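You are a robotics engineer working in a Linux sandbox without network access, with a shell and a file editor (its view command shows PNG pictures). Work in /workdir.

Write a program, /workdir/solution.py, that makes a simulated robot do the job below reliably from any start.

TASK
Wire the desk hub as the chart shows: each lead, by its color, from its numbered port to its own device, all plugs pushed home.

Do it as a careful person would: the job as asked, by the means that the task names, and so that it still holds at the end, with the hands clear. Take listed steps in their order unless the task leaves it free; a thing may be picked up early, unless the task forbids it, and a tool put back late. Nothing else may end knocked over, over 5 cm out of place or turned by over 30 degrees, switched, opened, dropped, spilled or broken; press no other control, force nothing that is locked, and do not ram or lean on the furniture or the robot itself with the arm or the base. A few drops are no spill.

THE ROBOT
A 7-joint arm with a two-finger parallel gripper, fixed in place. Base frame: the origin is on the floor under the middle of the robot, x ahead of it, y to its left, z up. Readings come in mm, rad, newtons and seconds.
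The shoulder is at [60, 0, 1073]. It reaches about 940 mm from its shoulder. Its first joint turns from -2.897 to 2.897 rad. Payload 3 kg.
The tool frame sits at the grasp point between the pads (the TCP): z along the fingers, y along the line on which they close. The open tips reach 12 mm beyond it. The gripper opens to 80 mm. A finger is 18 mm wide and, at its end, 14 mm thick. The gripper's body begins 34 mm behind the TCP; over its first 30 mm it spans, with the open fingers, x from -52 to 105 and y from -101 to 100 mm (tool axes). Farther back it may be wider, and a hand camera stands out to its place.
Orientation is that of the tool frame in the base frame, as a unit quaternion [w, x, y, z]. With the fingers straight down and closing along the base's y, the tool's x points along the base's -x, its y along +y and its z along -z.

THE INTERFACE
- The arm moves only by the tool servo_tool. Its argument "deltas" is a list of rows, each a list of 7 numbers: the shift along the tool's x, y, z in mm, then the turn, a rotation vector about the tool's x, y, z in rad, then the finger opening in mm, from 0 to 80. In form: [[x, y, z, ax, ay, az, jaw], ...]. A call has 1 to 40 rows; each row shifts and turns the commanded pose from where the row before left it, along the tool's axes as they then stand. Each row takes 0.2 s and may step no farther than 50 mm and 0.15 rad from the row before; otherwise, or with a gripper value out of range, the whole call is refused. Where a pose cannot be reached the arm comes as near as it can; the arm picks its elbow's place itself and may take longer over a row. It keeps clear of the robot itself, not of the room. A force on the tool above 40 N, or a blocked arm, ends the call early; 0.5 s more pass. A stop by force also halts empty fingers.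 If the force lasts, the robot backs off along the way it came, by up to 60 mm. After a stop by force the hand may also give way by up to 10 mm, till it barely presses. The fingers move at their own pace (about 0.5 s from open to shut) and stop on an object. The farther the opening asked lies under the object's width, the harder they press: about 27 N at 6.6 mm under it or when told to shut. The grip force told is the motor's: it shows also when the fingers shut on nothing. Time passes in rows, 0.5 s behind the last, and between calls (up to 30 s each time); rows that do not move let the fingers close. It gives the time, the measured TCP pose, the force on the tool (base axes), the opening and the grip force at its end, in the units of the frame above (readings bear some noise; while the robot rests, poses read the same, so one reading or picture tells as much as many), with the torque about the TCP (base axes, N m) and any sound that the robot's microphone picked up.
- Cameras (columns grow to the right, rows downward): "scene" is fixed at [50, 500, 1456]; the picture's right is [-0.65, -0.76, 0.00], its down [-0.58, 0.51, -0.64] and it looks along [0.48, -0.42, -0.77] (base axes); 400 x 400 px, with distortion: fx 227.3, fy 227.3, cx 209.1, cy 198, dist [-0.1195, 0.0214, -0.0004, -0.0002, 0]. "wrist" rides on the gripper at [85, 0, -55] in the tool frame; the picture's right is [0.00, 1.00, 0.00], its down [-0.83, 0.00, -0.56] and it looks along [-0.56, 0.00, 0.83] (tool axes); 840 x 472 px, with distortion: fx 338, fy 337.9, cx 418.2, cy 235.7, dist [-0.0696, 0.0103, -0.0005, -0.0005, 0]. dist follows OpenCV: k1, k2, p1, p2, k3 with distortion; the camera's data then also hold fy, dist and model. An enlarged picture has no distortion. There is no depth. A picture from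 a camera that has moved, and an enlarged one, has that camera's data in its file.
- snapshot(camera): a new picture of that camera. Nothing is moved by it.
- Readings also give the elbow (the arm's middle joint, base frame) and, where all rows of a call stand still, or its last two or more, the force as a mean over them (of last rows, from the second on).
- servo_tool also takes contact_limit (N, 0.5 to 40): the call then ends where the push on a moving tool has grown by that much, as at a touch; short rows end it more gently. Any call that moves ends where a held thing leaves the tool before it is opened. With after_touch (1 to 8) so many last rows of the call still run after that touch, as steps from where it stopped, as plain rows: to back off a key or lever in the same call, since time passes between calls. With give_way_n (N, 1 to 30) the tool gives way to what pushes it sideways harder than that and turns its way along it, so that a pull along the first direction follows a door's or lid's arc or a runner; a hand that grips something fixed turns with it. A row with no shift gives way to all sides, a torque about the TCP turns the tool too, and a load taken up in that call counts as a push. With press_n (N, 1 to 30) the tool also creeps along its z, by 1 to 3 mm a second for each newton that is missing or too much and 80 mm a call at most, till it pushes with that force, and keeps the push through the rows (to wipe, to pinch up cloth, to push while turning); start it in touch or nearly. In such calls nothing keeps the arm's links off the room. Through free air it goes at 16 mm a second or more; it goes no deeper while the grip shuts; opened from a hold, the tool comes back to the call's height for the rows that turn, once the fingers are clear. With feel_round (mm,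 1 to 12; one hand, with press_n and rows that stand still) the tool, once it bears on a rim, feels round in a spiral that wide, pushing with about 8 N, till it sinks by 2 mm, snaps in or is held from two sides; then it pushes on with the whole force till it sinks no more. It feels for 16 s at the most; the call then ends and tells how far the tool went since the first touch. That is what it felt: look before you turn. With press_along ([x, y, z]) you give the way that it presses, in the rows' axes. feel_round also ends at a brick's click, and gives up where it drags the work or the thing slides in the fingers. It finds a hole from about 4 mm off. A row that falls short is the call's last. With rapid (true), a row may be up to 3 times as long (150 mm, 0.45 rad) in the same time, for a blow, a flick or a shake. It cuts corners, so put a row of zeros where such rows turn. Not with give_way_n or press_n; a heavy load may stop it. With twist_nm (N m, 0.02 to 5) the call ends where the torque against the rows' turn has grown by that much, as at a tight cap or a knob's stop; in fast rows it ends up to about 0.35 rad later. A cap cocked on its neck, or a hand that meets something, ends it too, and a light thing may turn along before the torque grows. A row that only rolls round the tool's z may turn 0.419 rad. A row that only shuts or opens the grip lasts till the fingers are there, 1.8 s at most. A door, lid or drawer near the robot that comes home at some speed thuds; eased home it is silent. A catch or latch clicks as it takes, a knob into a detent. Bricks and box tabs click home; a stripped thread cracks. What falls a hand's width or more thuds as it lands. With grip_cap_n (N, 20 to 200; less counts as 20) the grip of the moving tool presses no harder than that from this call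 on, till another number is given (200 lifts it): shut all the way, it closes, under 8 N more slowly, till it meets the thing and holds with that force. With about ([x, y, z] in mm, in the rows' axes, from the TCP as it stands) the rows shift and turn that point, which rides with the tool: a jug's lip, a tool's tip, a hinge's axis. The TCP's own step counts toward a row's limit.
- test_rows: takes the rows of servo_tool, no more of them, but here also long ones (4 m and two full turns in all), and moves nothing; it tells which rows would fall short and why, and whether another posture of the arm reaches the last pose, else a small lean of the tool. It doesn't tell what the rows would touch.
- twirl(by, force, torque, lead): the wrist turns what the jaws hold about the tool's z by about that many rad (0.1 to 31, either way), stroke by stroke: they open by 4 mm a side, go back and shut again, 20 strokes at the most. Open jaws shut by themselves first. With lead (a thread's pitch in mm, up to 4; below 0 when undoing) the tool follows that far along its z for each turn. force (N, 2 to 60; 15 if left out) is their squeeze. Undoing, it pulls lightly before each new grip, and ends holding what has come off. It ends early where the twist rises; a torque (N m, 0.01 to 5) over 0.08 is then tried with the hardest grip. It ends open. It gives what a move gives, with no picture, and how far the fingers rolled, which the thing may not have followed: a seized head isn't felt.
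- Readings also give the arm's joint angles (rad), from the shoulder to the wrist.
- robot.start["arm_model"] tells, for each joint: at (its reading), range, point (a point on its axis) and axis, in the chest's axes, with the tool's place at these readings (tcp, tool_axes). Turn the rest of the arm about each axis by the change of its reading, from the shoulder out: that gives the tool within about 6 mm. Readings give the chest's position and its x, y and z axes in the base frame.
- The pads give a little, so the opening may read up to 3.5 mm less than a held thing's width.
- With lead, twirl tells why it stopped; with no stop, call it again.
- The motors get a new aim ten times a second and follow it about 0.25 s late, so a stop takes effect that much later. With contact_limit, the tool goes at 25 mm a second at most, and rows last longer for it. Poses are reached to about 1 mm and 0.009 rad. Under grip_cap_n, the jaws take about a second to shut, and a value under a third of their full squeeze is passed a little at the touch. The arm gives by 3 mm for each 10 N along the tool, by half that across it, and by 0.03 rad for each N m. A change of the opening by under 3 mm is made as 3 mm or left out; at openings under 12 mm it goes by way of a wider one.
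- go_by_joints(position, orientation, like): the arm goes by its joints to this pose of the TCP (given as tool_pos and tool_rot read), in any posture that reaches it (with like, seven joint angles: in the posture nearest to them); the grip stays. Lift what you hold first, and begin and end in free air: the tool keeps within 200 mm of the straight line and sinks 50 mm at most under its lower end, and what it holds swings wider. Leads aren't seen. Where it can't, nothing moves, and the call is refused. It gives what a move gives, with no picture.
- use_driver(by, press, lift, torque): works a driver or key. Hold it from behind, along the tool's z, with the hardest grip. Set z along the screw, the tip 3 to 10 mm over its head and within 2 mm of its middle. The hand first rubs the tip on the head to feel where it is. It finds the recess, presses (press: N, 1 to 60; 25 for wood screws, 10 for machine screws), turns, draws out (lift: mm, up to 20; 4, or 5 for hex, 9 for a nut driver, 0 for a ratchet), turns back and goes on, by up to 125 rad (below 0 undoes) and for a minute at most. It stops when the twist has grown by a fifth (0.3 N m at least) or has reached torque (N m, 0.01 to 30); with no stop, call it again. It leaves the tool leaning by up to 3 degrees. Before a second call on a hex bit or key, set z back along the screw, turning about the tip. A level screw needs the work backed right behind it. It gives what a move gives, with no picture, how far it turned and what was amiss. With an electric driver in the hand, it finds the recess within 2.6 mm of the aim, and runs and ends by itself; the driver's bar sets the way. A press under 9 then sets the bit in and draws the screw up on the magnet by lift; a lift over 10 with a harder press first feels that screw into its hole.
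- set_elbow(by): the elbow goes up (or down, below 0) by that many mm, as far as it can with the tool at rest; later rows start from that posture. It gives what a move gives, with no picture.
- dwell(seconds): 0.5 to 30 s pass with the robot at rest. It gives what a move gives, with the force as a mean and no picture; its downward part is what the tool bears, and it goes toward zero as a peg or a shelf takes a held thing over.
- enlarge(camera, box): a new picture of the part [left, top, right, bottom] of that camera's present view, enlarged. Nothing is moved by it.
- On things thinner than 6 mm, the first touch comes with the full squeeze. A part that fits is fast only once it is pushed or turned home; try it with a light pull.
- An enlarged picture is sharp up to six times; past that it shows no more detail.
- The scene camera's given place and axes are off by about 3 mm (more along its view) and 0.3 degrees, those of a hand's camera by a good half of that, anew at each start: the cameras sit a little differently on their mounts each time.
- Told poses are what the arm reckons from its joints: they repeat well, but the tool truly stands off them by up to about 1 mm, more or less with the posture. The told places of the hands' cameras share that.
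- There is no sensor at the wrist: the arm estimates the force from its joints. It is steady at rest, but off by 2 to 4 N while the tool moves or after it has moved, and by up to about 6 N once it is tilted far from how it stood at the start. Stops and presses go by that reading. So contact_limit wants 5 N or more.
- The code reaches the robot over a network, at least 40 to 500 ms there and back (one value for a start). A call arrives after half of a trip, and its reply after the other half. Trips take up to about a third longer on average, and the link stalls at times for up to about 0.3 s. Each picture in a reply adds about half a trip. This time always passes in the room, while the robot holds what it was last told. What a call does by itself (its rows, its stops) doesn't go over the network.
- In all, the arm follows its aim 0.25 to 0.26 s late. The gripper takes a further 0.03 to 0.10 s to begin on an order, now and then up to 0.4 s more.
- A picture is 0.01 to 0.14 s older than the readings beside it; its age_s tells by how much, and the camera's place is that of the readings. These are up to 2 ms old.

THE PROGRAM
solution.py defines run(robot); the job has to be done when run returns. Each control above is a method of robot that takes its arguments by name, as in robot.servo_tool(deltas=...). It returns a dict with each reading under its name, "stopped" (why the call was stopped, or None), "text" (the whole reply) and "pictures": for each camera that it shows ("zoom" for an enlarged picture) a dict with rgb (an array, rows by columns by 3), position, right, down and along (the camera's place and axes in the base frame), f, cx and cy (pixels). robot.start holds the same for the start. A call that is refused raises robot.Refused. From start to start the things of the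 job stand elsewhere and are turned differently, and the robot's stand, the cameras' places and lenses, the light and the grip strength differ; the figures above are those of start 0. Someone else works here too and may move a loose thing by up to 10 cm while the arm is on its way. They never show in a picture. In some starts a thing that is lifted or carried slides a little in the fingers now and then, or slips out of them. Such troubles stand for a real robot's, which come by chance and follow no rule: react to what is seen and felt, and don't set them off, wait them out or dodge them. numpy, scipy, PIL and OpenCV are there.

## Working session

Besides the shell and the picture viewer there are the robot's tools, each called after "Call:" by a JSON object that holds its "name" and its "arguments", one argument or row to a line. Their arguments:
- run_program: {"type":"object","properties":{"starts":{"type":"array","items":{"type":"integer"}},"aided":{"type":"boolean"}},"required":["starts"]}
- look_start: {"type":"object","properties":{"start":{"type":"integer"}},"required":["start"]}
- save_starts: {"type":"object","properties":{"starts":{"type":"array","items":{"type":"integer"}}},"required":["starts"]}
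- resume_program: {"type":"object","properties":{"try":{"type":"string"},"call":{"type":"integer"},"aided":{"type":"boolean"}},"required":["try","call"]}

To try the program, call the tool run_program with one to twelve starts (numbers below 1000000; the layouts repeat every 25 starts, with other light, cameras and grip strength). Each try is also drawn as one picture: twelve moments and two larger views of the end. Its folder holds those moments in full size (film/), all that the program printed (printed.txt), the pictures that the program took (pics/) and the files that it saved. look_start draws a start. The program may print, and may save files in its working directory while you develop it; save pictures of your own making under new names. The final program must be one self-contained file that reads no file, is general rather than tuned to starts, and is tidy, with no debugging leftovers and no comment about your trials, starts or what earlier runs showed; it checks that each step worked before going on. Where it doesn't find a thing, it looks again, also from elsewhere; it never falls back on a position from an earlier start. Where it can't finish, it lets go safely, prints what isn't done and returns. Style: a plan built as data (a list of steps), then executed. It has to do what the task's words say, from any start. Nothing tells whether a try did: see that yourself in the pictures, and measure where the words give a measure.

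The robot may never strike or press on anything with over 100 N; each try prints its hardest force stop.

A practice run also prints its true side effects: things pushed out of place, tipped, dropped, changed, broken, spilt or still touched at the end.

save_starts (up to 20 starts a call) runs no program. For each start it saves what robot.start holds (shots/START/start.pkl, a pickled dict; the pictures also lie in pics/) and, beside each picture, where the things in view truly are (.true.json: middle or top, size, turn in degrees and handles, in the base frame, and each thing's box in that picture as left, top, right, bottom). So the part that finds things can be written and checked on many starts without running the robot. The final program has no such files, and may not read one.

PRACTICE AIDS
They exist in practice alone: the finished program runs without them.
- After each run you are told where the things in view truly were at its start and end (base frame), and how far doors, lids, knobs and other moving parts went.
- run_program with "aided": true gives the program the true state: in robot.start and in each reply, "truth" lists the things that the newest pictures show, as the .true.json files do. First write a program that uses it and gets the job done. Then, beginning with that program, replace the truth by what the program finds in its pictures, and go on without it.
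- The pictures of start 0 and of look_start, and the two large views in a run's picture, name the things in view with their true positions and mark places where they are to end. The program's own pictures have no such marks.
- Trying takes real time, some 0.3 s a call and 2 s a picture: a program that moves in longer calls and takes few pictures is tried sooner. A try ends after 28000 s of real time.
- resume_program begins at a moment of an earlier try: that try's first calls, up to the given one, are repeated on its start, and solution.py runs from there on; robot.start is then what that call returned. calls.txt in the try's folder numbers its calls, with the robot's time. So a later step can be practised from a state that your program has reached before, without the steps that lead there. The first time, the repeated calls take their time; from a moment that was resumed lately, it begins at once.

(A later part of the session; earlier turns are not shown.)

```bash
cd /workdir; cp -r src src_015; wc -l src/*; python3 sm.py 015 -b 7 12 13 16 | cut -c1-260
```

```text
  216 src/a_base.py
   58 src/b2_fit.py
   31 src/b_rig.py
   62 src/c_chart.py
   34 src/d2_hand.py
   91 src/d3_map.py
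  184 src/d_leads.py
  146 src/e_arm.py
  163 src/f_grip.py
  534 src/g_job.py
  110 src/z_dev.py
 1629 total
== 7
   ok: gp4~ gp4= gMI~ gMI=
84 yellow>CARDS~to(-150,335) (-16,306,6@-5 m.004) NOGRIP PULL#97 [-74,311@-5 -171,319 c2.0 w2.2 x
   ok: yCA~ yCA~ yp3~ yp3= oVI~ oVI=
197 orange>port6~to(-106,-24) (-81,-35,6@-18 m.006) b28t20y0 CROWD13 PULL#209 [-262,41@-31 -330,-130 c9.3 w2.5 x
   ok: op6~ op6= bp5~ bp5= bFA~ bFA= rp1~ rp1= rDR~ rDR= wp2 wLI rDR
422 red>port1 (-142,-24,7@-64 m.009) b15t14y-12 CROWD11 PULL#441 None c22.0 blocked z25.7 x
451 red>port1 (-142,-23,6@-65 m.007) b15t14y-12 CROWD10 PULL#464 None c22.0 blocked z25.4 x
474 red>port1 (-142,-23,6@-65 m.007) b15t14y-12 CROWD10 PULL#487 None c22.0 blocked z25.4 x
497 red>port1 (-143,-23,6@-67 m.007) b15t14y-12 CROWD8 PULL#510 None c22.0 blocked z25.6 x
   seats #525 
   ok: bFA bp5 oVI op6
629 yellow>port3 (-61,275,5@-5 m.006) b15t4y-12 CROWD12 PULL#642 [-188,278@12 -251,388 c21.5 w2.3 x
   ok: yp3 yCA gp4 gMI
762 red>port1 (-102,7,6@-50 m.004) b23t4y0 CROWD13 PULL#780 [-181,231@73 -114,343 c14.1 w2.3 x
792 red>port1 (-138,75,6@-62 m.008) b30t4y12 CROWD20 PULL#804 [-163,235@116 -200,390 c9.9 w2.3 x
817 red>port1 (-230,317,6@-93 m.006) NOGRIP PULL#837 None c22.0 x
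== 12
   ok: yp3~ yp3= yCA~ yCA= wLI~ wLI=
105 orange>port6~to(-90,32) (-97,-10,7@-9 m.007) b30t4y0 CROWD8 PULL#117 [-264,4@3 -286,-183 c10.0 w2.2 x
   ok: op6~ op6= oVI~ oVI= gMI~ gMI= rp1~ rp1= rDR rp1 bFA bp5 gp4
359 green>MIC (-110,-355,5@-66 m.005) b20t29y0 CROWD2 PULL#372 [-182,-141@-114 -189,-104 c16.5 w2.3 x
384 green>MIC (-123,-318,5@-72 m.004) b20t29y0 CROWD2 w13.1 OK
   ok: oVI
440 orange>port6 (-84,137,8@81 m.012) NOGRIP PULL#459 None c22.0 x
459 orange>port6 (-84,137,8@81 m.015) NOGRIP PULL#471 None c22.0 x
471 orange>port6 (-84,137,8@81 m.014) NOGRIP PULL#483 None c22.0 x
483 orange>port6 (-84,137,9@81 m.015) NOGRIP PULL#495 None c22.0 x
   seats #503 
503 white>port2 (-126,118,6@-16 m.002) b30t4y12 CROWD7 PULL#516 [-191,136@-15 -259,159 c3.9 w2.2 x
   ok: wp2 wLI yp3 yCA
627 orange>port6 (-86,134,7@86 m.015) NOGRIP PULL#639 None c22.0 x
639 orange>port6 (-86,134,7@86 m.008) NOGRIP PULL#651 None c22.0 x
651 orange>port6 (-86,134,7@85 m.009) NOGRIP PULL#663 None c22.0 x
663 orange>port6 (-85,134,7@86 m.008) NOGRIP PULL#675 None c22.0 x
   seats #683 
683 orange>port6 (-86,134,6@86 m.012) NOGRIP PULL#695 None c22.0 x
695 orange>port6 (-86,134,7@86 m.008) NOGRIP PULL#707 None c22.0 x
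707 orange>port6 (-86,134,7@86 m.008) NOGRIP PULL#719 None c22.0 x
719 orange>port6 (-86,134,7@86 m.008) NOGRIP PULL#731 None c22.0 x
   seats #740 
== 13
   ok: yp3~ yp3= yCA~ yCA= wLI~ wLI=
105 white>port2~to(-61,171) (-91,152,6@17 m.009) b20t4y-12 CROWD15 PULL#117 [-242,108@0 -304,85 c11.4 w2.6 x
   ok: wp2~ wp2= gp4~ gp4= rp1~ rp1= rDR~ rDR= rDR rp1 bFA bp5 oVI op6 gp4 gMI
441 white>port2 (-50,268,6@-4 m.003) b30t4y12 CROWD31 PULL#460 [-207,253@45 -215,126 c16.2 w3.0 x
472 white>port2 (-50,270,5@8 m.004) b30t4y0 CROWD25 PULL#491 [-145,101@42 -255,94 c16.8 w2.6 x
503 white>port2 (-97,279,5@41 m.023) b30t4y12 CROWD17 PULL#521 [-175,125@82 -122,43 c15.7 w2.2 x
533 white>port2 (-176,221,6@112 m.051) b30t4y0 CROWD27 PULL#552 None c22.0 blocked z22.1 x
   seats #571 
571 white>LIGHT (-190,226,6@93 m.092) b30t4y0 CROWD33 PULL#584 [-179,38@102 -232,45 c17.1 w2.2 x
596 white>LIGHT (-189,229,6@76 m.054) b30t4y-12 CROWD12 PULL#609 [-212,143@73 -234,60 c2.6 w2.2 x
   ok: wLI yp3
674 yellow>CARDS (-92,380,5@81 m.004) NOGRIP PULL#687 None c22.0 x
687 yellow>CARDS (-92,380,5@81 m.004) NOGRIP PULL#699 None c22.0 x
699 yellow>CARDS (-92,380,5@81 m.004) NOGRIP PULL#711 None c22.0 x
711 yellow>CARDS (-92,380,6@81 m.004) NOGRIP PULL#723 None c22.0 x
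   seats #731 
731 white>port2 (-198,210,6@128 m.003) b15t14y12 CROWD10 PULL#744 None c22.0 w16.3 OK
766 yellow>CARDS (-92,248,5@85 m.004) ERR[-17.,-0.2,-0.8,-179.5] NOGRIP PULL#784 None c22.0 x
784 yellow>CARDS (-92,248,6@85 m.004) ERR[-16.9,-0.5,-1.1,-179.5] NOGRIP PULL#796 None c22.0 x
796 yellow>CARDS (-92,248,5@85 m.004) ERR[-16.8,-0.2,-0.7,-179.8] NOGRIP PULL#808 None c22.0 x
808 yellow>CARDS (-92,248,6@85 m.003) ERR[-16.9,-0.4,-1.,-179.7] NOGRIP PULL#820 None c22.0 x
   seats #829 
829 yellow>CARDS (-92,248,5@85 m.004) ERR[-16.9,-0.1,-0.8,-179.9] NOGRIP PULL#842 None c22.0 x
842 yellow>CARDS (-92,248,5@85 m.004) ERR[-17.1,-0.4,-0.8,-179.8] NOGRIP PULL#854 None c22.0 x
854 yellow>CARDS (-92,248,5@85 m.004) ERR[-16.9,-0.2,-0.8,-179.9] NOGRIP PULL#866 None c22.0 x
866 yellow>CARDS (-92,248,6@85 m.003) ERR[-17.,-0.2,-0.8,180.0] NOGRIP PULL#878 None c22.0 x
   seats #887 
== 16
30 green>port4~to(-196,-242) (-165,-246,6@35 m.005) b15t29y12 CROWD2 PULL#44 [-280,-322@31 -332,-194 c19.1 w2.0 x
   ok: gp4=
61 green>MIC~to(-151,-322) (-176,-299,5@-12 m.005) b15t29y-12 CROWD5 PULL#73 [-312,-275@-2 -274,-58 c18.2 w2.2 x
85 green>MIC~to(-151,-322) (-252,-202,5@-77 m.005) b15t4y-12 CROWD11 PULL#98 [-281,-97@-66 -213,-44 c20.7 w2.6 x
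110 green>MIC~to(-151,-322) (-245,-156,6@-115 m.005) b23t4y0 CROWD26 PULL#123 None c22.0 blocked z23. x
   ok: oVI~ oVI= op6~ op6= bFA~ bFA= rp1~ rp1= rDR~ rDR= wLI~ wLI=
287 white>port2 (-92,31,5@-14 m.003) b30t4y0 CROWD8 PULL#299 [-178,49@-11 -275,72 c6.7 w2.2 x
310 white>port2 (-193,37,6@-24 m.004) b15t14y0 CROWD9 PULL#322 [-256,64@-26 -263,162 c5.1 w2.6 x
   ok: wp2 wLI yp3 yCA rDR
461 red>port1 (-125,16,5@-52 m.005) b30t14y12 CROWD6 PULL#480 [-149,259@43 -66,341 c13.2 w2.0 x
492 red>port1 (-147,65,6@-82 m.005) b17t29y0 CROWD21 PULL#510 [-104,303@54 -128,368 c18.3 w2.0 x
522 red>port1 (-157,175,9@-54 m.009) b30t4y0 w16.5 cov H[-5,-0.5,7.3,p-1,e0.69] ASKEW lay_down x
   ok: rp1 bp5 bFA oVI op6
682 green>port4 survey NOTFOUND true[-137.3 -173.1    5.4] PULL#712 None c22.0 x
712 green>port4 survey NOTFOUND true[-137.3 -173.1    5.4] PULL#736 None c22.0 x
736 green>port4 survey NOTFOUND true[-137.3 -173.1    5.4] PULL#760 None c22.0 x
760 green>port4 survey NOTFOUND true[-137.3 -173.1    5.4] PULL#784 None c22.0 x
   seats #793 
793 green>MIC survey NOTFOUND true[-142.3 -192.1    5.4] x
824 green>MIC survey NOTFOUND true[-142.3 -192.1    5.4] x
848 green>MIC survey NOTFOUND true[-142.3 -192.1    5.4] x
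872 green>MIC survey NOTFOUND true[-142.3 -192.1    5.4] x
   seats #905 
905 green>port4 survey NOTFOUND true[-137.3 -173.1    5.4] x
929 green>port4 survey NOTFOUND true[-137.3 -173.1    5.4] x
953 green>port4 survey NOTFOUND true[-137.3 -173.1    5.4] x
977 green>port4 survey NOTFOUND true[-137.3 -173.1    5.4] x
   seats #1010 
1010 green>MIC survey NOTFOUND true[-142.3 -192.1    5.4] x
1034 green>MIC survey NOTFOUND true[-142.3 -192.1    5.4] x
1058 green>MIC survey NOTFOUND true[-142.3 -192.1    5.4] x
1082 green>MIC survey NOTFOUND true[-142.3 -192.1    5.4] x
   seats #1115 
1115 green>port4 survey NOTFOUND true[-137.3 -173.1    5.4] x
```

```bash
cd /workdir; cat src/g_job.py
```

```text
# ---------------------------------------------------------------- the plan


@dataclass(frozen=True)
class Connect:
    """Push a lead's plug home in a socket."""
    color: str
    socket: Socket

    def __str__(self):
        return f"{self.color} lead into {self.socket.name}"

    @property
    def plug(self):
        return self.color, self.socket.end


@dataclass(frozen=True)
class SetAside:
    """Lay the plug of a later step where no cord will come to lie on it."""
    step: Connect
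    place: Pose


def future_cord(sockets):
    """The places over which a lead will run once it joins two sockets."""
    t, (a, b) = np.linspace(0, 1, 60)[:, None], (cord_start(level_pose(s.centre)) for s in sockets)
    arcs = [a + (b - a) * t * (0.6 + 0.4 * t * (3 - 2 * t)) - 4 * t * (1 - t) * [depth, 0] for depth in range(20, 200, 10)]
    arc = min(arcs, key=lambda arc: abs(np.linalg.norm(np.diff(arc, axis=0), axis=1).sum() - CORD_LENGTH))
    return np.vstack([np.linspace(a * [0, 1], a, 8, endpoint=False), arc, np.linspace(b, b * [0, 1], 8)[1:]])


def hindrance(cord, plug):
    """How much a cord would hinder taking a plug; most where it runs along it."""
    x, y, _ = plug.pose.inverse().apply(np.c_[cord, np.zeros(len(cord))]).T
    lengths = np.hypot(np.gradient(x), np.gradient(y)) + 2 * np.abs(np.gradient(x))
    return np.sum(lengths * np.exp(-((x + 18) / 32) ** 2 - (y / 28) ** 2)) / 50


def order_steps(wiring, plugs):
    """The connections, in an order that lays few cords over waiting plugs and carries no plug across its fellow."""
    covers = {(a, b): sum(hindrance(future_cord(wiring[a]), plug) for plug in plugs.values() if plug.color == b)
              for a, b in permutations(wiring, 2)}
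    steps = []
    for color in min(permutations(wiring), key=lambda order: sum(covers[pair] for pair in combinations(order, 2))):
        right, left = sorted(wiring[color], key=lambda socket: socket.y)
        ys = [plug.pose.p[1] for plug in plugs.values() if plug.color == color] or [0]
        leftward = left.y + right.y > 2 * np.mean(ys)
        steps += [Connect(color, socket) for socket in ((left, right) if leftward else (right, left))]
    return steps


def half_lead(pose):
    """The places that a loose plug and the straight cord behind it cover."""
    parts = grid([0, -15, -30], [-7, 7], [0]), grid(np.arange(-40, -200, -8), [0], [0])
    return pose.apply(np.vstack([part.reshape(-1, 3) for part in parts]))[:, :2]


def nearest(points, others):
    return np.linalg.norm(np.reshape(points, (-1, 1, 2)) - np.reshape(others, (-1, 2)), axis=-1).min(initial=np.inf)


def swung(pose, socket):
    """A loose plug's pose once the lead's other end is in a socket: it stays where it is, but turns away from there."""
    away = middle_of(pose) - socket.centre
    bend = np.arccos(min(np.linalg.norm(away[:2]) / (CORD_LENGTH + 100), 1))
    yaw = np.sign(away[1]) * max(abs(heading(away)) - bend, 0)
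    return pose_about(middle_of(pose), np.clip(yaw, -1.5, 1.5))


def place_options(arm, step, pose, other_socket, cords, others):
    """Where a step's plug may wait for its turn, with the cost of each place.

    By then these cords are laid, the other loose plugs have these poses, and the lead's other end may be in a socket.
    """
    lying, waiting = [half_lead(other) for other in others], [middle_of(other)[:2] for other in others]
    middles = grid(np.arange(-225, -50, 15), pose.p[1] + np.arange(-120, 121, 15), [PLUG_HEIGHT / 2]).reshape(-1, 3)
    middles = middles[(middles[:, 1] > -335) & (np.linalg.norm(middles - middle_of(pose), axis=1) > 25)]
    options = []
    for place in [pose] + [pose_about(middle, np.clip(pose.yaw, -0.3, 0.3)) for middle in middles]:
        middle = middle_of(place)[:2]
        cost = (max((54 if other_socket else 42) - nearest(middle, cords), 0) ** 2 / 40
                + max(34 - nearest(middle, lying), 0) ** 2 / 40 + max(30 - nearest(half_lead(place), waiting), 0) / 5)
        if place is not pose:
            cost += 1.5 + np.linalg.norm(place.p - pose.p) / 100 + max(-195 - middle[0], 0) / 20
        options.append((cost, place))
    holds = [low_hold(back, tilt) for back, tilt in product((20, 28), TILTS)]
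    holds = [hold for hold in holds if seat_pose(arm, step.socket, hold)]

    def can_take(place):
        poses = [place, swung(place, other_socket).shifted(x=15)] if other_socket else [place]
        return all(any(has_access(arm, taken @ hold.hand, 24, ()) for hold in holds) for taken in poses)

    best = sorted(options[1:], key=lambda option: option[0])[:70]
    return [(options[0][0] + 8 * (not can_take(pose)), pose)] + [option for option in best if can_take(option[1])]


def plan_asides(arm, steps, plugs):
    """Which plugs have to be moved first, and where to, so that each lies free when its turn comes."""
    poses, asides = {key: on_desk(plug.pose) for key, plug in plugs.items()}, []
    leads = list(zip(steps[::2], steps[1::2]))
    for turn, lead in reversed(list(enumerate(leads))):
        if any(step.plug not in poses for step in lead):
            continue
        cords = [future_cord([step.socket for step in earlier]) for earlier in leads[:turn]]
        others = [pose for key, pose in poses.items() if key[0] != lead[0].color]
        now = [poses[step.plug] for step in lead]
        side = np.sign(now[0].inverse().apply(now[1].p)[1])

        def cost(pair):
            (cost_a, a), (cost_b, b) = pair
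            spacing = min(side * a.inverse().apply(middle_of(b))[1], -side * b.inverse().apply(middle_of(a))[1])
            return cost_a + cost_b + max(50 - spacing, 0) ** 2 / 30 + max(np.linalg.norm(a.p - b.p) - 110, 0) / 15

        pair = min(product(*(place_options(arm, step, pose, socket, cords, others)
                             for step, pose, socket in zip(lead, now, (None, lead[0].socket)))), key=cost)
        moves = [(nearest(middle_of(place)[:2], half_lead(now[1 - i])), SetAside(lead[i], place))
                 for i, (_, place) in enumerate(pair) if place is not now[i]]
        for _, aside in sorted(moves, key=lambda move: -move[0]):
            asides.append(aside)
            poses[aside.step.plug] = aside.place
    return asides


def make_plan(arm, wiring, plugs):
    steps = order_steps(wiring, plugs)
    return plan_asides(arm, steps, plugs) + steps


# ---------------------------------------------------------------- the job


class Job:
    def __init__(self, robot):
        self.arm = Arm(robot)
        self.plugs = {}  # Each loose plug, by color and end, as it was last seen.
        self.pushed = set()  # Steps whose plug has been at its socket.
        self.seated = set()  # Those of them that are done.
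        self.setbacks = Counter()  # Per step, how often its plug was too hard to get at.
        self.pulled = defaultdict(list)  # Per step, the places where its cord was taken.
        self.pops_checked = 0

    @property
    def filled(self):
        return [step.socket for step in self.seated]

    # Getting to know the desk.

    def find_rig(self):
        """Look around for the hub, then measure the row of sockets; True once the arm works in rig axes."""
        arm = self.arm
        arm.leave_mast()
        start = heading(arm.pose.p - SHOULDER)
        for turn in (None, 20, -25, 50, -60, -95, -130, 90):
            if turn is None:
                view = View(arm.robot.start["pictures"]["wrist"])
            else:
                azimuth = np.clip(start + np.radians(turn) * (1 if start >= 0 else -1), -2.3, 1.8)
                arm.frame = STILL
                arm.travel(hand_round_base(azimuth, 400, 1063, 10))
                view = arm.picture()
            contrast, rough = spot_hub(view)
            if contrast > 0.18 and self.measure_rig(rough):
                return True
        return False

    def measure_rig(self, rough):
        arm = self.arm
        arm.frame = rough
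        stations = [(-150, 0, 240, 0, 20), (-110, 230, 140, 0, 20), (-110, 110, 140, -35, 20), (-110, 0, 140, 0, 20),
                    (-110, -110, 140, 35, 20), (-110, -230, 140, 0, 20)]
        views = []
        for x, y, z, yaw, tilt in stations:
            arm.travel(hand_pose([x, y, z], np.radians(yaw), tilt))
            views.append(arm.picture())
        shift, darkness = search_rig([view.moved(rough) for view in views[1::2]])
        if darkness < 0.25:
            return False
        arm.frame = rough @ shift
        for _ in range(2):
            arm.frame, arm.mount, seen = fit_rig(views, arm.frame, arm.mount)
        return len(seen) >= 10

    def read_wiring(self):
        for x, y, z, tilt in ((-190, 0, 330, 40), (-130, 50, 330, 42), (-130, -50, 300, 45), (-220, 0, 360, 35)):
            self.arm.travel(hand_pose([x, y, z], 0, tilt))
            wiring = read_chart(self.arm.look())
            if wiring:
                return wiring
        return None

    def look_from(self, x, y, z, target_x):
        """A view of the desk with the camera at about this place, moved into the arm's range if need be."""
        arm = self.arm
        outward = np.r_[(arm.frame.R.T @ (arm.frame.apply([x, y, z]) - SHOULDER))[:2], 0]
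        ways = (outward / np.linalg.norm(outward), np.array([0, 1, 0]))
        for shift, way in product(sorted(range(-300, 200, 10), key=abs), ways):
            place = [x, y, z] + shift * way
            tilt = np.clip(np.degrees(np.arctan2(target_x - place[0], z)) - 24, -15, 25)
            station = hand_pose(place, 0, tilt) @ level_pose(-CAMERA_PLACE)
            station = station.shifted(z=max(0, 155 - station.p[2]) if station.p[0] > -70 else 0)
            if station.apply([[0, 0, 0], [0, 0, -WRIST_BACK]])[:, 0].max() < 15 and arm.reaches(station, 15):
                arm.travel(station)
                break
        return arm.look()

    def sweep(self, rows, lanes):
        """Views of the desk from high up, row by row."""
        if self.arm.jaw < 70:
            self.arm.set_jaw(80)
        lanes = sorted(lanes, reverse=bool(self.arm.pose.p[1] > np.mean(lanes)))
        return [LeadView(self.look_from(x, y, 285, x + 100), self.filled)
                for i, x in enumerate(rows) for y in lanes[::(-1) ** i]]

    def survey(self, rows):
        """Look over the whole desk and note where the loose plugs are; returns the views."""
        looks = self.sweep(rows, np.linspace(-320, 380, 6))
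        for color in COLORS:
            self.note_plugs(looks, color, WORK_LOW, WORK_HIGH)
        return looks

    def note_plugs(self, looks, color, low, high):
        """Find a lead's loose plugs, tell them apart by width and former place, and return them."""
        loose = [(color, end) for end in PLUG_WIDTHS if all(step.plug != (color, end) for step in self.seated)]
        plugs = loose and find_plugs(looks, color, [PLUG_WIDTHS[end] for _, end in loose], low, high)[:len(loose)]
        if not plugs:
            return {}

        def doubt(plug, key):
            moved = np.linalg.norm(plug.pose.p - self.plugs[key].pose.p) if key in self.plugs else np.inf
            return abs(plug.width - PLUG_WIDTHS[key[1]]) + min(moved / 15, 1.5)

        pairs = zip(*linear_sum_assignment([[doubt(plug, key) for key in loose] for plug in plugs]))
        found = {loose[j]: plugs[i] for i, j in pairs}
        self.plugs.update(found)
        return found

    def expect(self, step, pose):
        """Note where a step's plug should lie after it was moved."""
        self.plugs[step.plug] = Plug(step.color, on_desk(pose), step.socket.plug_width, 0.0)

    def locate(self, step):
        """Look closely at a step's plug, or search the desk for it; returns it, or None, and the last views."""
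        survey = None
        for _ in range(5):
            if step.plug not in self.plugs:
                if survey:
                    break
                survey = self.survey((-150, -320))
                continue
            x, y, _ = place = middle_of(self.plugs[step.plug].pose)
            side = 90 if self.arm.pose.p[1] > y else -90
            looks = [LeadView(self.look_from(x + dx, y + dy, 205, x - 5), self.filled)
                     for dx, dy in ((-115, side), (-30, 0), (-115, -side))]
            plug = self.note_plugs(looks, step.color, *desk_round(place, 180)).get(step.plug)
            if not plug:
                del self.plugs[step.plug]
            elif np.linalg.norm(middle_of(plug.pose) - place) < 45:
                return plug, looks
        return None, survey or looks

    def other_end(self, step):
        """The pose of the other plug of a step's lead, or None if it isn't known."""
        poses = [level_pose(done.socket.centre) for done in self.seated if done.color == step.color]
        poses += [plug.pose for key, plug in self.plugs.items() if key[0] == step.color and key != step.plug]
        return poses[0] if poses else None

    def check_seats(self):
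        """Look at the plugs that were put in; strike off those that are gone and push home those that came loose."""
        sounds = self.arm.sounds
        self.pops_checked = sounds["pop"]
        lanes = np.linspace(-255, 255, 4)[::-1 if self.arm.pose.p[1] > 0 else 1]
        gaps = {}
        for lane in lanes:
            steps = [step for step in self.pushed if min(lanes, key=lambda y: abs(y - step.socket.y + 1)) == lane]
            if steps:
                look = LeadView(self.look_from(-55, lane, 225, -30))
                gaps.update({step: stand_out(look, step.color, step.socket) for step in steps})
        present = {step for step, gap in gaps.items() if gap is not None}
        for step in self.seated - present:
            self.expect(step, level_pose([-40, step.socket.y, 0]))
        self.seated = present
        for step in sorted(present, key=gaps.get, reverse=True)[:3]:
            snap_missing = sounds["snap"] - sounds["pop"] < len(self.seated)
            if gaps[step] > (1.5 if snap_missing else 5.5):
                self.reseat(step, min(gaps[step], 8))
        return gaps

    # The steps.

    def set_aside(self, aside):
        """One attempt at moving a plug to its waiting place; True if it is seen to lie there already."""
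        step, place = aside.step, aside.place
        plug, looks = self.locate(step)
        if plug and np.linalg.norm(middle_of(plug.pose) - middle_of(place)) < 18:
            return True
        taken = self.take(step, plug, looks, lambda hold: has_access(self.arm, place @ hold.hand, 28, self.filled))
        if taken:
            self.lay_down(step, taken[0], place, SHIFT_Z)
        return False

    def connect(self, step):
        """One attempt at a connection: take the plug and push it home, or else bring it to a better place."""
        taken = self.take(step, *self.locate(step), lambda hold: seat_pose(self.arm, step.socket, hold))
        if not taken:
            return False
        hold, place = taken
        if not self.plug_in(step, hold):
            self.lay_down(step, hold, place, CARRY_Z)
            return False
        self.seated.add(step)
        del self.plugs[step.plug]
        self.let_go(step.socket.plug_width + 5)
        return True

    # Getting at a plug.

    def take(self, step, plug, looks, suits):
        """Grip a plug with a hold that suits; returns the hold and the plug's pose, or None with the hand clear."""
        arm, width = self.arm, step.socket.plug_width
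        if not plug:
            self.draw_out(step, None, looks)
            return None
        place, middle = on_desk(plug.pose), middle_of(plug.pose)
        clutter = DeskMap(looks, step.color, plug, *desk_round(middle, 110)).round_plug()
        grip = choose_grip(arm, place, width, clutter, self.filled, suits)
        if not grip or grip[2] > 1.5 * (1 + len(self.pulled[step])) or self.setbacks[step] % 3 == 2:
            looks = looks + self.sweep([-320], middle[1] + np.array([-140, 0, 140]))
            if self.draw_out(step, plug, looks) or not grip:
                self.setbacks[step] = 0
                return None
        hold, opening, _ = grip
        if self.hover(place @ hold.hand, opening) and self.is_still_there(plug) and self.grasp(place @ hold.hand):
            x, _, z = place.inverse().apply(arm.pose.p)
            hold = Hold(-x, z, hold.tilt)
            if self.holds(width):
                if is_covered(plug, hold, clutter):
                    place = place @ level_pose([-32, 0, 0])
                    arm.push(arm.aim.shifted(*place.R @ [-32, 0, 1.5]), step=8, contact_limit=TUG)
                return hold, place
            if self.holds(PLUG_HEIGHT):
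                self.turn_over(step, hold, place)
        self.setbacks[step] += 1
        self.let_go(opening, warily=True)
        return None

    def draw_out(self, step, plug, looks):
        """Pull a plug by its cord to where it can be taken; False if no way is free.

        A plug that is hidden is traced from the lead's other end.
        """
        arm, other = self.arm, self.other_end(step)
        if not plug and not other:
            return False
        desk = DeskMap(looks, step.color, plug, WORK_LOW, WORK_HIGH)
        pose, cord = (plug.pose, desk.trace(plug.pose)) if plug else desk.trace_back(other)
        pull = choose_pull(arm, desk, pose, cord, other, self.filled, self.pulled[step])
        if not pull:
            return False
        start, end = pull
        self.pulled[step].append(start.apply([0, 0, 12])[:2])
        if self.hover(start, CORD_OPENING) and self.grasp(start) and 0.8 < arm.width < 7:
            arm.push(start.shifted(z=8), end.shifted(z=8), step=5, contact_limit=0.8 * TUG)
            self.expect(step, on_desk(arm.pose) @ on_desk(start).inverse() @ pose)
            arm.push(arm.aim.shifted(z=-5), contact_limit=6)
        self.let_go(CORD_OPENING, warily=True)
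        return True

    def hover(self, hand, opening):
        self.arm.travel(hand.shifted(z=130))
        self.arm.jaw = opening
        return self.arm.move(hand.shifted(z=65))

    def is_still_there(self, plug):
        top = plug.pose.apply(grid(np.linspace(-BODY_LENGTH + 4, -4, 6), [-3, 0, 3], [5]))
        look = LeadView(self.arm.look())
        mask, weight, _ = look.view.sample(top, look.evidence(plug.color)).T
        return (weight * (1 - mask)).mean() < 0.4

    def grasp(self, hand):
        """Lower the fingers to a pose on the desk and shut them; False if they didn't get there."""
        arm = self.arm
        if not arm.move(hand.shifted(z=16), step=15, within=1.2):
            return False
        arm.push(hand, step=2, contact_limit=6)
        lacking = arm.pose.p[2] - hand.p[2]
        if lacking > 2.8:
            return False
        if arm.reading["stopped"]:
            arm.push(hand.shifted(z=max(lacking, 0) + 0.6))
        arm.set_jaw(0)
        return True

    def holds(self, width):
        return abs(self.arm.width + PAD_GIVE - width) < 1.0

    def lay_down(self, step, hold, place, height):
        """Carry the held plug to a place, with the TCP at this height, and let it go there."""
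        arm, hand = self.arm, place @ hold.hand
        if arm.width > 1:
            self.carry(arm.aim.shifted(z=height - arm.aim.p[2]), hand.shifted(z=height - hand.p[2]))
            arm.push(arm.aim.shifted(z=hand.p[2] + 0.5 - arm.aim.p[2]), step=4, contact_limit=6)
        self.expect(step, arm.pose @ hold.hand.inverse())
        self.let_go(max(arm.width + 8, 14))

    def turn_over(self, step, hold, place):
        """Tip a plug that stands on its edge onto its face, by letting it go aslant just over the desk."""
        arm, over = self.arm, place.shifted(z=44)
        aslant = over @ Pose(np.zeros(3), turn_about(0, (-1) ** self.setbacks[step] * np.radians(47))) @ hold.hand
        if clearance(aslant, 30, self.filled) > 5:
            arm.move(over @ hold.hand, aslant, step=12, contact_limit=TUG)
        arm.set_jaw(30)
        arm.move(over.shifted(z=30) @ hold.hand)

    def let_go(self, opening, warily=False):
        """Open the fingers and draw the hand up and away from the faces; warily where a cord may have caught on them."""
        arm, limit = self.arm, {"contact_limit": 20} if warily else {}
        arm.set_jaw(max(opening, arm.width))
        up = arm.aim.shifted(x=-8 if arm.aim.p[2] > SOCKET_Z else 0, z=30)
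        arm.move(up, step=10, **limit)
        arm.move(Pose(np.array([min(up.p[0] - 20, -70), up.p[1], 150]), up.R), **limit)
        arm.set_jaw(80)

    # Putting a plug in.

    def carry(self, *poses):
        """Take the held plug along a path; False if it slips out or its cord holds it back."""
        arm = self.arm
        for pose in poses:
            for _ in range(3):
                start = arm.aim
                if arm.move(pose, step=20, contact_limit=TUG):
                    break
                if arm.width < 9:
                    return False
                if np.linalg.norm(arm.force) > 0.8 * TUG:
                    arm.push(between(arm.aim, start, min(1, 30 / (apart(arm.aim, start)[0] + 1))), step=10)
            else:
                return False
        return True

    def plug_in(self, step, hold):
        """Carry the held plug to its socket and push it home; True once it has snapped in."""
        arm, socket = self.arm, step.socket
        seat = seat_pose(arm, socket, hold) or level_pose(socket.centre)
        raised = Pose(np.array([min(arm.aim.p[0], -85), arm.aim.p[1], CARRY_Z]), arm.aim.R)
        before = seat.shifted(x=-65) @ hold.hand
        if not self.carry(arm.aim.shifted(z=14), raised, before.shifted(z=CARRY_Z - before.p[2]),
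                          seat.shifted(x=-33, z=22) @ hold.hand):
            return False
        for attempt in range(3):
            if not (self.carry(seat.shifted(x=-33, z=-7) @ hold.hand) and self.holds(socket.plug_width)):
                break
            home = self.line_up(step, seat, hold)
            if not home:
                break
            arm.move(home.shifted(x=-socket.tip - 4), step=8, within=0.7)
            self.pushed.add(step)
            if self.push_home(home, feel=attempt == 2):
                return True
            arm.push(arm.aim.shifted(x=-25), step=4)
        if arm.width > 1:
            arm.move(arm.aim.shifted(x=-30, z=20), step=12, contact_limit=TUG)
        return False

    def line_up(self, step, seat, hold):
        """The hand's pose with the plug home, from a close-up of plug and socket; None if the plug is held askew."""
        arm, socket = self.arm, step.socket
        view, expected = arm.look(HAND_BOX), arm.pose @ hold.hand.inverse()
        held, middle = fit_held_plug(view, step.color, socket, expected), sight_socket(view, socket, 3.0)
        if not held:
            return None
        slip = expected.inverse() @ held
        home = Pose(seat.p if middle is None else (seat.p + 2 * middle) / 3, seat.R) @ held.inverse() @ arm.pose
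        straight = abs(slip.p[0]) < 8 and abs(slip.p[2]) < 4 and apart(slip, STILL)[1] < np.radians(8)
        return home if straight and clearance(home, socket.plug_width) > 0.5 else None

    def push_home(self, home, feel):
        """Push the held plug straight in, after feeling for the socket if so told; True once it snaps."""
        arm, snaps, rest = self.arm, self.arm.sounds["snap"], self.arm.force[0]
        if feel:
            arm.feel_round(10)
        for depth in (6, 11):
            push = max(rest - arm.force[0], 0)
            if push < 27:
                arm.push(Pose(np.r_[home.p[0] + depth, arm.aim.p[1:]], home.R), step=2, contact_limit=32 - push)
            if arm.sounds["snap"] > snaps:
                break
        if arm.force[0] < -7:
            arm.push(arm.aim.shifted(x=0.17 * (arm.force[0] + 5)))
        return arm.sounds["snap"] > snaps

    def reseat(self, step, gap):
        """Take a plug that stands out of its socket and push it home."""
        arm, hold, opening = self.arm, Hold(26, 8, 29), step.socket.plug_width + 5
        home = (seat_pose(arm, step.socket, hold) or level_pose(step.socket.centre)) @ hold.hand
        arm.travel(home.shifted(x=-45, z=110))
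        arm.jaw = opening
        if arm.move(home.shifted(x=-gap - 5, z=35)) and arm.move(home.shifted(x=-gap), step=4, contact_limit=6):
            arm.set_jaw(0)
            if self.holds(step.socket.plug_width):
                self.push_home(home, feel=False)
        self.let_go(opening)

    def execute(self, plan):
        """Go through the plan, coming back to connections that failed or came undone; returns those still open."""
        for aside in (step for step in plan if isinstance(step, SetAside)):
            any(self.set_aside(aside) for _ in range(3))
        waiting = connections = [step for step in plan if isinstance(step, Connect)]
        failures = Counter()
        for _ in range(2 * len(connections)):
            step = min(waiting, key=failures.__getitem__)
            done = any(self.connect(step) for _ in range(4))
            failures[step] += not done
            if not done or self.arm.sounds["pop"] > self.pops_checked or len(self.seated) == len(connections):
                self.check_seats()
            waiting = [step for step in connections if step not in self.seated]
            if all(failures[step] >= 3 for step in waiting):
                break
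        return waiting


def run(robot):
    job = Job(robot)
    wiring = job.find_rig() and job.read_wiring()
    if not wiring:
        print("Not done: the hub or its chart was not found; no lead is plugged in.")
        return
    job.survey([-255])
    missing = job.execute(make_plan(job.arm, wiring, job.plugs))
    job.look_from(-230, 0, 330, -60)
    print("Not done: " + "; ".join(map(str, missing)) if missing else "All six leads are plugged in.")
```

```bash
cd /workdir; cat src/e_arm.py src/f_grip.py
```

```text
# ---------------------------------------------------------------- the arm


def between(a, b, share):
    spin = Rotation.from_matrix(b.R @ a.R.T).as_rotvec()
    return Pose(a.p + share * (b.p - a.p), Rotation.from_rotvec(share * spin).as_matrix() @ a.R)


def apart(a, b):
    """Distance and angle between two poses."""
    return np.linalg.norm(a.p - b.p), Rotation.from_matrix(a.R @ b.R.T).magnitude()


class Arm:
    """Absolute moves and pictures, in a frame of choice, on top of the robot's relative rows."""

    def __init__(self, robot):
        self.robot = robot
        self.reading = robot.start
        self.frame, self.mount = STILL, STILL
        self.jaw = float(np.clip(robot.start["width"], 0, 80))
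        self.sounds = Counter()
        self._aim = self._measured()  # Estimate of the commanded pose, in the base frame.

    def _measured(self):
        w, x, y, z = self.reading["tool_rot"]
        return Pose(np.array(self.reading["tool_pos"], float), Rotation.from_quat([x, y, z, w]).as_matrix())

    @property
    def pose(self):
        return self.frame.inverse() @ self._measured()

    @property
    def aim(self):
        return self.frame.inverse() @ self._aim

    @property
    def force(self):
        return self.frame.R.T @ np.array(self.reading["force"], float)

    @property
    def width(self):
        return self.reading["width"]

    def _shoulder_from_wrist(self, pose):
        """How far the shoulder would be behind the wrist along the tool's axis, and off that axis."""
        *across, along = (self.frame @ pose).inverse().apply(SHOULDER)
        return -along - WRIST_BACK, np.hypot(*across) - WRIST_ASIDE

    def stretch(self, pose):
        return np.hypot(*self._shoulder_from_wrist(pose))

    def reaches(self, pose, spare=0.0):
        """Whether the arm gets to a pose with its elbow up, clear of the mast and of its wrist's stops."""
        hand, stretch = self.frame @ pose, self.stretch(pose)
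        if not LEAST_STRETCH < stretch < MOST_STRETCH - spare:
            return False
        behind, aside = self._shoulder_from_wrist(pose)
        forearm = np.arccos((FOREARM ** 2 + stretch ** 2 - UPPER_ARM ** 2) / (2 * FOREARM * stretch))
        azimuth = heading(hand.apply([0, 0, -WRIST_BACK]) - SHOULDER)
        return (forearm - np.arctan2(aside, behind) < MOST_WRIST_BEND and azimuth < MOST_AZIMUTH
                and -2.6 < wrap(azimuth - hand.yaw) < 1.9)

    def _take(self, reading):
        self.reading = reading
        self.sounds.update(re.findall("snap|pop", str(reading.get("heard"))))
        if reading["stopped"]:
            self._aim = self._measured()
        return not reading["stopped"]

    def push(self, *poses, step=30.0, **options):
        """Command a path once, in rows of at most step mm; False if it was stopped."""
        rows = []
        for pose in poses:
            start, goal = self._aim, self.frame @ pose
            distance, angle = apart(start, goal)
            count = int(max(distance / step, angle / 0.1)) + 1
            for i in range(count):
                row = between(start, goal, i / count).inverse() @ between(start, goal, (i + 1) / count)
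                rows.append([*row.p, *Rotation.from_matrix(row.R).as_rotvec(), self.jaw])
            self._aim = goal
        rows = np.array(rows).tolist()
        return all(self._take(self.robot.servo_tool(deltas=rows[i:i + 40], **options)) for i in range(0, len(rows), 40))

    def move(self, *poses, within=3.0, **options):
        """Follow a free path; True if the tool ends within so many mm of its last pose."""
        for path in (poses, poses[-1:], poses[-1:]):
            if not self.push(*path, **options):
                return False
            distance, angle = apart(self.pose, poses[-1])
            self._aim = between(self._aim, self._measured(), 1.0 if distance > 1.6 or angle > 0.02 else 0.4)
            if distance <= within and angle <= 0.03:
                return True
        return False

    def hop(self, hand):
        """Go by the joints to a base-frame pose, with the elbow up if that can be; False if there is no way."""
        azimuth = heading(hand.p - SHOULDER)
        like = [azimuth, 0.3, 0.0, 2.2, 0.0, 0.7, np.clip(wrap(azimuth - hand.yaw + 0.75) - 0.75, -3.5, 2.0)]
        x, y, z, w = Rotation.from_matrix(hand.R).as_quat()
        for posture in ({"like": like}, {}):
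            try:
                self._take(self.robot.go_by_joints(position=hand.p.tolist(), orientation=[w, x, y, z], **posture))
            except self.robot.Refused:
                continue
            self._aim = self._measured()
            return True
        return False

    def travel(self, pose):
        """Go through free air, in hops short enough to stay near the straight line; True if it got there."""
        start, goal = self._measured(), self.frame @ pose
        distance, angle = apart(start, goal)
        count = int(max(distance / 240, angle / 1.0)) + 1
        for i in range(count):
            hand = between(start, goal, (i + 1) / count)
            if not self.hop(hand):
                self.move(self.frame.inverse() @ hand)
        return apart(self.pose, pose)[0] < 5

    def leave_mast(self):
        """An arm that starts far to the left may have its forearm behind the mast, and must then go over it."""
        if heading(self._measured().p - SHOULDER) > 1.75 and not self.hop(hand_round_base(1.6, 430, 1070, 10)):
            for waypoint in WAY_OVER_MAST:
                self.hop(hand_round_base(*waypoint))

    def feel_round(self, force):
        """Press toward the faces and feel for a hole."""
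        along = (self.aim.R.T @ [1, 0, 0]).tolist()
        self._take(self.robot.servo_tool(deltas=[[0, 0, 0, 0, 0, 0, self.jaw]] * 5, press_n=force, press_along=along,
                                         feel_round=4.5))

    def set_jaw(self, opening):
        self.jaw = float(opening)
        self.push(self.aim)

    def picture(self, box=None):
        """A base-frame view of the wrist camera, enlarged if a box is given."""
        if box is None:
            return View(self.robot.snapshot(camera="wrist")["pictures"]["wrist"])
        return View(self.robot.enlarge(camera="wrist", box=box)["pictures"]["zoom"])

    def look(self, box=None):
        return self.picture(box).moved(self.frame, self.mount)


# ---------------------------------------------------------------- choosing a grip


@dataclass(frozen=True)
class Hold:
    """Where the TCP is in a plug's axes: so far behind its front, so far above its axis, tilted by degrees."""
    back: float
    above: float
    tilt: float
    yaw: float = 0.0

    @property
    def hand(self):
        return hand_pose([-self.back, 0, self.above], self.yaw, self.tilt)


def deepest(tilt):
    """The TCP's height with the fingertips just over the desk."""
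    return 12 * np.cos(np.radians(tilt)) + 9 * abs(np.sin(np.radians(tilt))) + 0.9


def low_hold(back, tilt, yaw=0.0):
    return Hold(back, deepest(tilt) - PLUG_HEIGHT / 2, tilt, yaw)


def on_desk(pose):
    return level_pose([*pose.p[:2], PLUG_HEIGHT / 2], pose.yaw)


def hand_points(opening):
    """Points all over the hand and between its fingers, in tool axes."""
    parts = [grid([-20, -10, 0, 10, 20], np.linspace(-101, 101, 21), [-34, -50, -66, -82]),
             grid([-52, -40, -27], [-17, 0, 17], [-45, -57, -70, -82]),
             grid([-44, 44], [-44, 0, 44], [-108, -135, -160]),
             grid([77, 95, 107], [-12, 12], [-48, -77])]
    for z, outer in ((12, 14), (2, 14), (-8, 15), (-16, 24), (-24, 34), (-32, 42)):
        parts.append(grid([-9, 0, 9], np.linspace(-1, 1, 9) * (opening / 2 + outer), [z]))
    return np.vstack([part.reshape(-1, 3) for part in parts])


def clearance(hand, opening, seated=()):
    """The hand's least distance from the boxes and from the plugs that sit in these sockets."""
    x, y, z = hand.apply(hand_points(opening)).T
    gaps = [np.max([-x, np.abs(y - middle) - half, z - height], 0) for middle, half, height in BOXES]
    gaps += [np.max([-x - 45, np.abs(y - s.y) - s.plug_width / 2, z - SOCKET_Z - 6], 0) + 2 for s in seated]
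    return np.min(gaps)


def has_access(arm, hand, opening, seated):
    """Whether the hand can come straight down to a pose."""
    return arm.reaches(hand) and all(clearance(hand.shifted(z=z), opening, seated) >= 4 for z in (0, 15, 30))


def crowding(hand, opening, clutter):
    """How much of the clutter the fingers would meet or come close to on their way down to a pose."""
    tips = level_pose(hand.apply([0, 0, 12]), hand.yaw)
    x, y, z = tips.inverse().apply(clutter).T
    lean = -z * (tips.R[:, 0] @ hand.R[:, 2])
    lengthwise = np.maximum(x - np.maximum(lean, 0), np.minimum(lean, 0) - x) - 9
    gaps = np.maximum(lengthwise, np.abs(y) - opening / 2 - np.interp(z, [20, 44], [14, 42]))
    return np.interp(gaps, [-1, 0, 5], [1, 0.3, 0]).sum() * MAP_CELL ** 2 / 10


def seat_pose(arm, socket, hold):
    """A plug's pose in a socket, or None where the hand can't put it there with this hold.

    A round plug is rolled about its axis where that brings it within reach.
    """
    for roll in range(0, 31, 2) if socket.size[0] == socket.size[1] else [0]:
        seat = Pose(socket.centre, turn_about(0, np.sign(socket.y) * np.radians(roll)))
        if arm.stretch(seat.shifted(x=3) @ hold.hand) < MOST_STRETCH:
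            fits = hold.tilt < 35 and clearance(level_pose(socket.centre) @ hold.hand, socket.plug_width) >= 3
            return seat if fits else None
    return None


def grip_options(width):
    """Each hold and opening for a plug, with what it costs on a bare desk."""
    for back, tilt, yaw, gap in product((15, 17, 20, 23, 26, 28, 30), TILTS, (0, -12, 12), (6, 10, 14)):
        cost = abs(back - 20) / 5 + abs(tilt - 20) / 10 + abs(yaw) / 6 + (14 - gap) / 8
        yield cost, low_hold(back, tilt, np.radians(yaw)), width + gap + 0.3 * abs(yaw)


def choose_grip(arm, plug_pose, width, clutter, seated, suits):
    """The best hold on a loose plug that suits its purpose, with its opening and crowding; None if there is none."""
    grips = [(cost, hold, opening, crowding(plug_pose @ hold.hand, opening, clutter))
             for cost, hold, opening in grip_options(width)]
    for _, hold, opening, crowd in sorted(grips, key=lambda grip: grip[0] + 3 * grip[3]):
        if suits(replace(hold, yaw=0.0)) and has_access(arm, plug_pose @ hold.hand, opening, seated):
            return hold, opening, crowd
    return None


def is_covered(plug, hold, clutter):
    """Whether a cord lies over the plug in front of the fingers."""
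    x, y, _ = plug.pose.inverse().apply(clutter).T
    return ((x > -hold.back) & (x < 10) & (np.abs(y) < plug.width / 2)).sum() > 3


def place_costs(desk, middles):
    """How ill a plug with its middle at these places, whichever way it points, could be taken."""
    x, y = np.moveaxis(middles, -1, 0)
    astray = np.max([x + 120, -250 - x, -320 - y, y - 400], 0)
    return np.maximum(48 - desk.room(middles), 0) ** 2 / 60 + np.maximum(astray, 0) / 3


def crossings(desk, starts, ends, margin):
    """For what length straight ways come within a margin of the other leads."""
    ways = starts + (ends - starts) * np.linspace(0, 1, 40)[:, None, None]
    seen = (ways > WORK_LOW).all(-1)
    return ((desk.room(ways) < margin) & seen).mean(0) * np.linalg.norm(ends - starts, axis=-1)


def hand_on_cord(place, yaw, tilt):
    return hand_pose([*place - 12 * np.sin(np.radians(tilt)) * unit(yaw), deepest(tilt)], yaw, tilt)


def pull_options(desk, cord, index, middle, fellow):
    """Where a cord, held at one of its places, may be drawn: the cost, the end of the way and the plug's turn.

    The plug, with its middle at the given place, trails like a rod. The other end lies at fellow.
    """
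    shifts = grid(*[np.arange(-232.5, 233, 15)] * 2).reshape(-1, 2)
    distances, ends, rod = np.linalg.norm(shifts, axis=1), cord[index] + shifts, middle - cord[index]
    length = np.linalg.norm(rod)
    skew = wrap(heading(rod) - heading(-shifts))
    turns = 2 * np.arctan(np.tan(skew / 2) * np.exp(-distances / length)) - skew
    middles = ends + length * unit(heading(rod) + turns)
    costs = (place_costs(desk, middles) + distances / 60 + np.abs(skew)
             + crossings(desk, cord[index], ends, 20) / 10 + crossings(desk, middle, middles, 6) / 15)
    possible = (np.abs(skew) < 1.8) & (distances > 35) & (ends[:, 0] < -60) & (crossings(desk, cord[index], ends, 12) == 0)
    if fellow is not None:
        slack = CORD_LENGTH - index * CORD_STEP - np.linalg.norm(ends - fellow, axis=1)
        costs += np.maximum(60 - slack, 0) / 10
        possible &= (slack > 25) | (np.linalg.norm(ends - fellow, axis=1) < np.linalg.norm(cord[index] - fellow))
    return [(costs[i], ends[i], turns[i]) for i in np.argsort(costs) if possible[i]][:25]


def choose_pull(arm, desk, plug_pose, cord, other_pose, seated, tried):
    """The hand's poses where it takes a cord and where it lets go, for the pull that frees its plug best; or None."""
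    middle, fellow = middle_of(plug_pose)[:2], other_pose and cord_start(other_pose)
    best = (22.0, None)
    for index in range(3, min(len(cord) - 2, 45), 2):
        place, along = cord[index], heading(cord[index - 2] - cord[index + 2])
        clutter = desk.round_cord(cord[max(index - 7, 0):index + 8])
        hands = [(tilt, hand_on_cord(place, yaw, tilt)) for tilt in (0, 12, -12) for yaw in (along, along + np.pi)]
        hands = [(tilt, hand) for tilt, hand in hands if has_access(arm, hand, CORD_OPENING, seated)]
        if not hands or not desk.lies_flat(place):
            continue
        base = index / 8 + 3 * crowding(hands[0][1], CORD_OPENING + 6, clutter)
        base += sum(4 * np.exp(-np.sum((old - place) ** 2) / 300) for old in tried)
        for cost, end, turn in pull_options(desk, cord, index, middle, fellow) if base < best[0] else ():
            if base + cost > best[0]:
                break
            pulls = [(hand, hand_on_cord(end, hand.yaw + turn, tilt)) for tilt in (0, 14, -14, -25) for _, hand in hands]
            pulls = [(a, b) for a, b in pulls if max(abs(a.yaw), abs(a.yaw + turn)) < 2.2]
            pull = next((pull for pull in pulls if has_access(arm, pull[1], CORD_OPENING, seated)), None)
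            if pull:
                best = (base + cost, pull)
    choose_pull.cost = best[0]
    return best[1]
```

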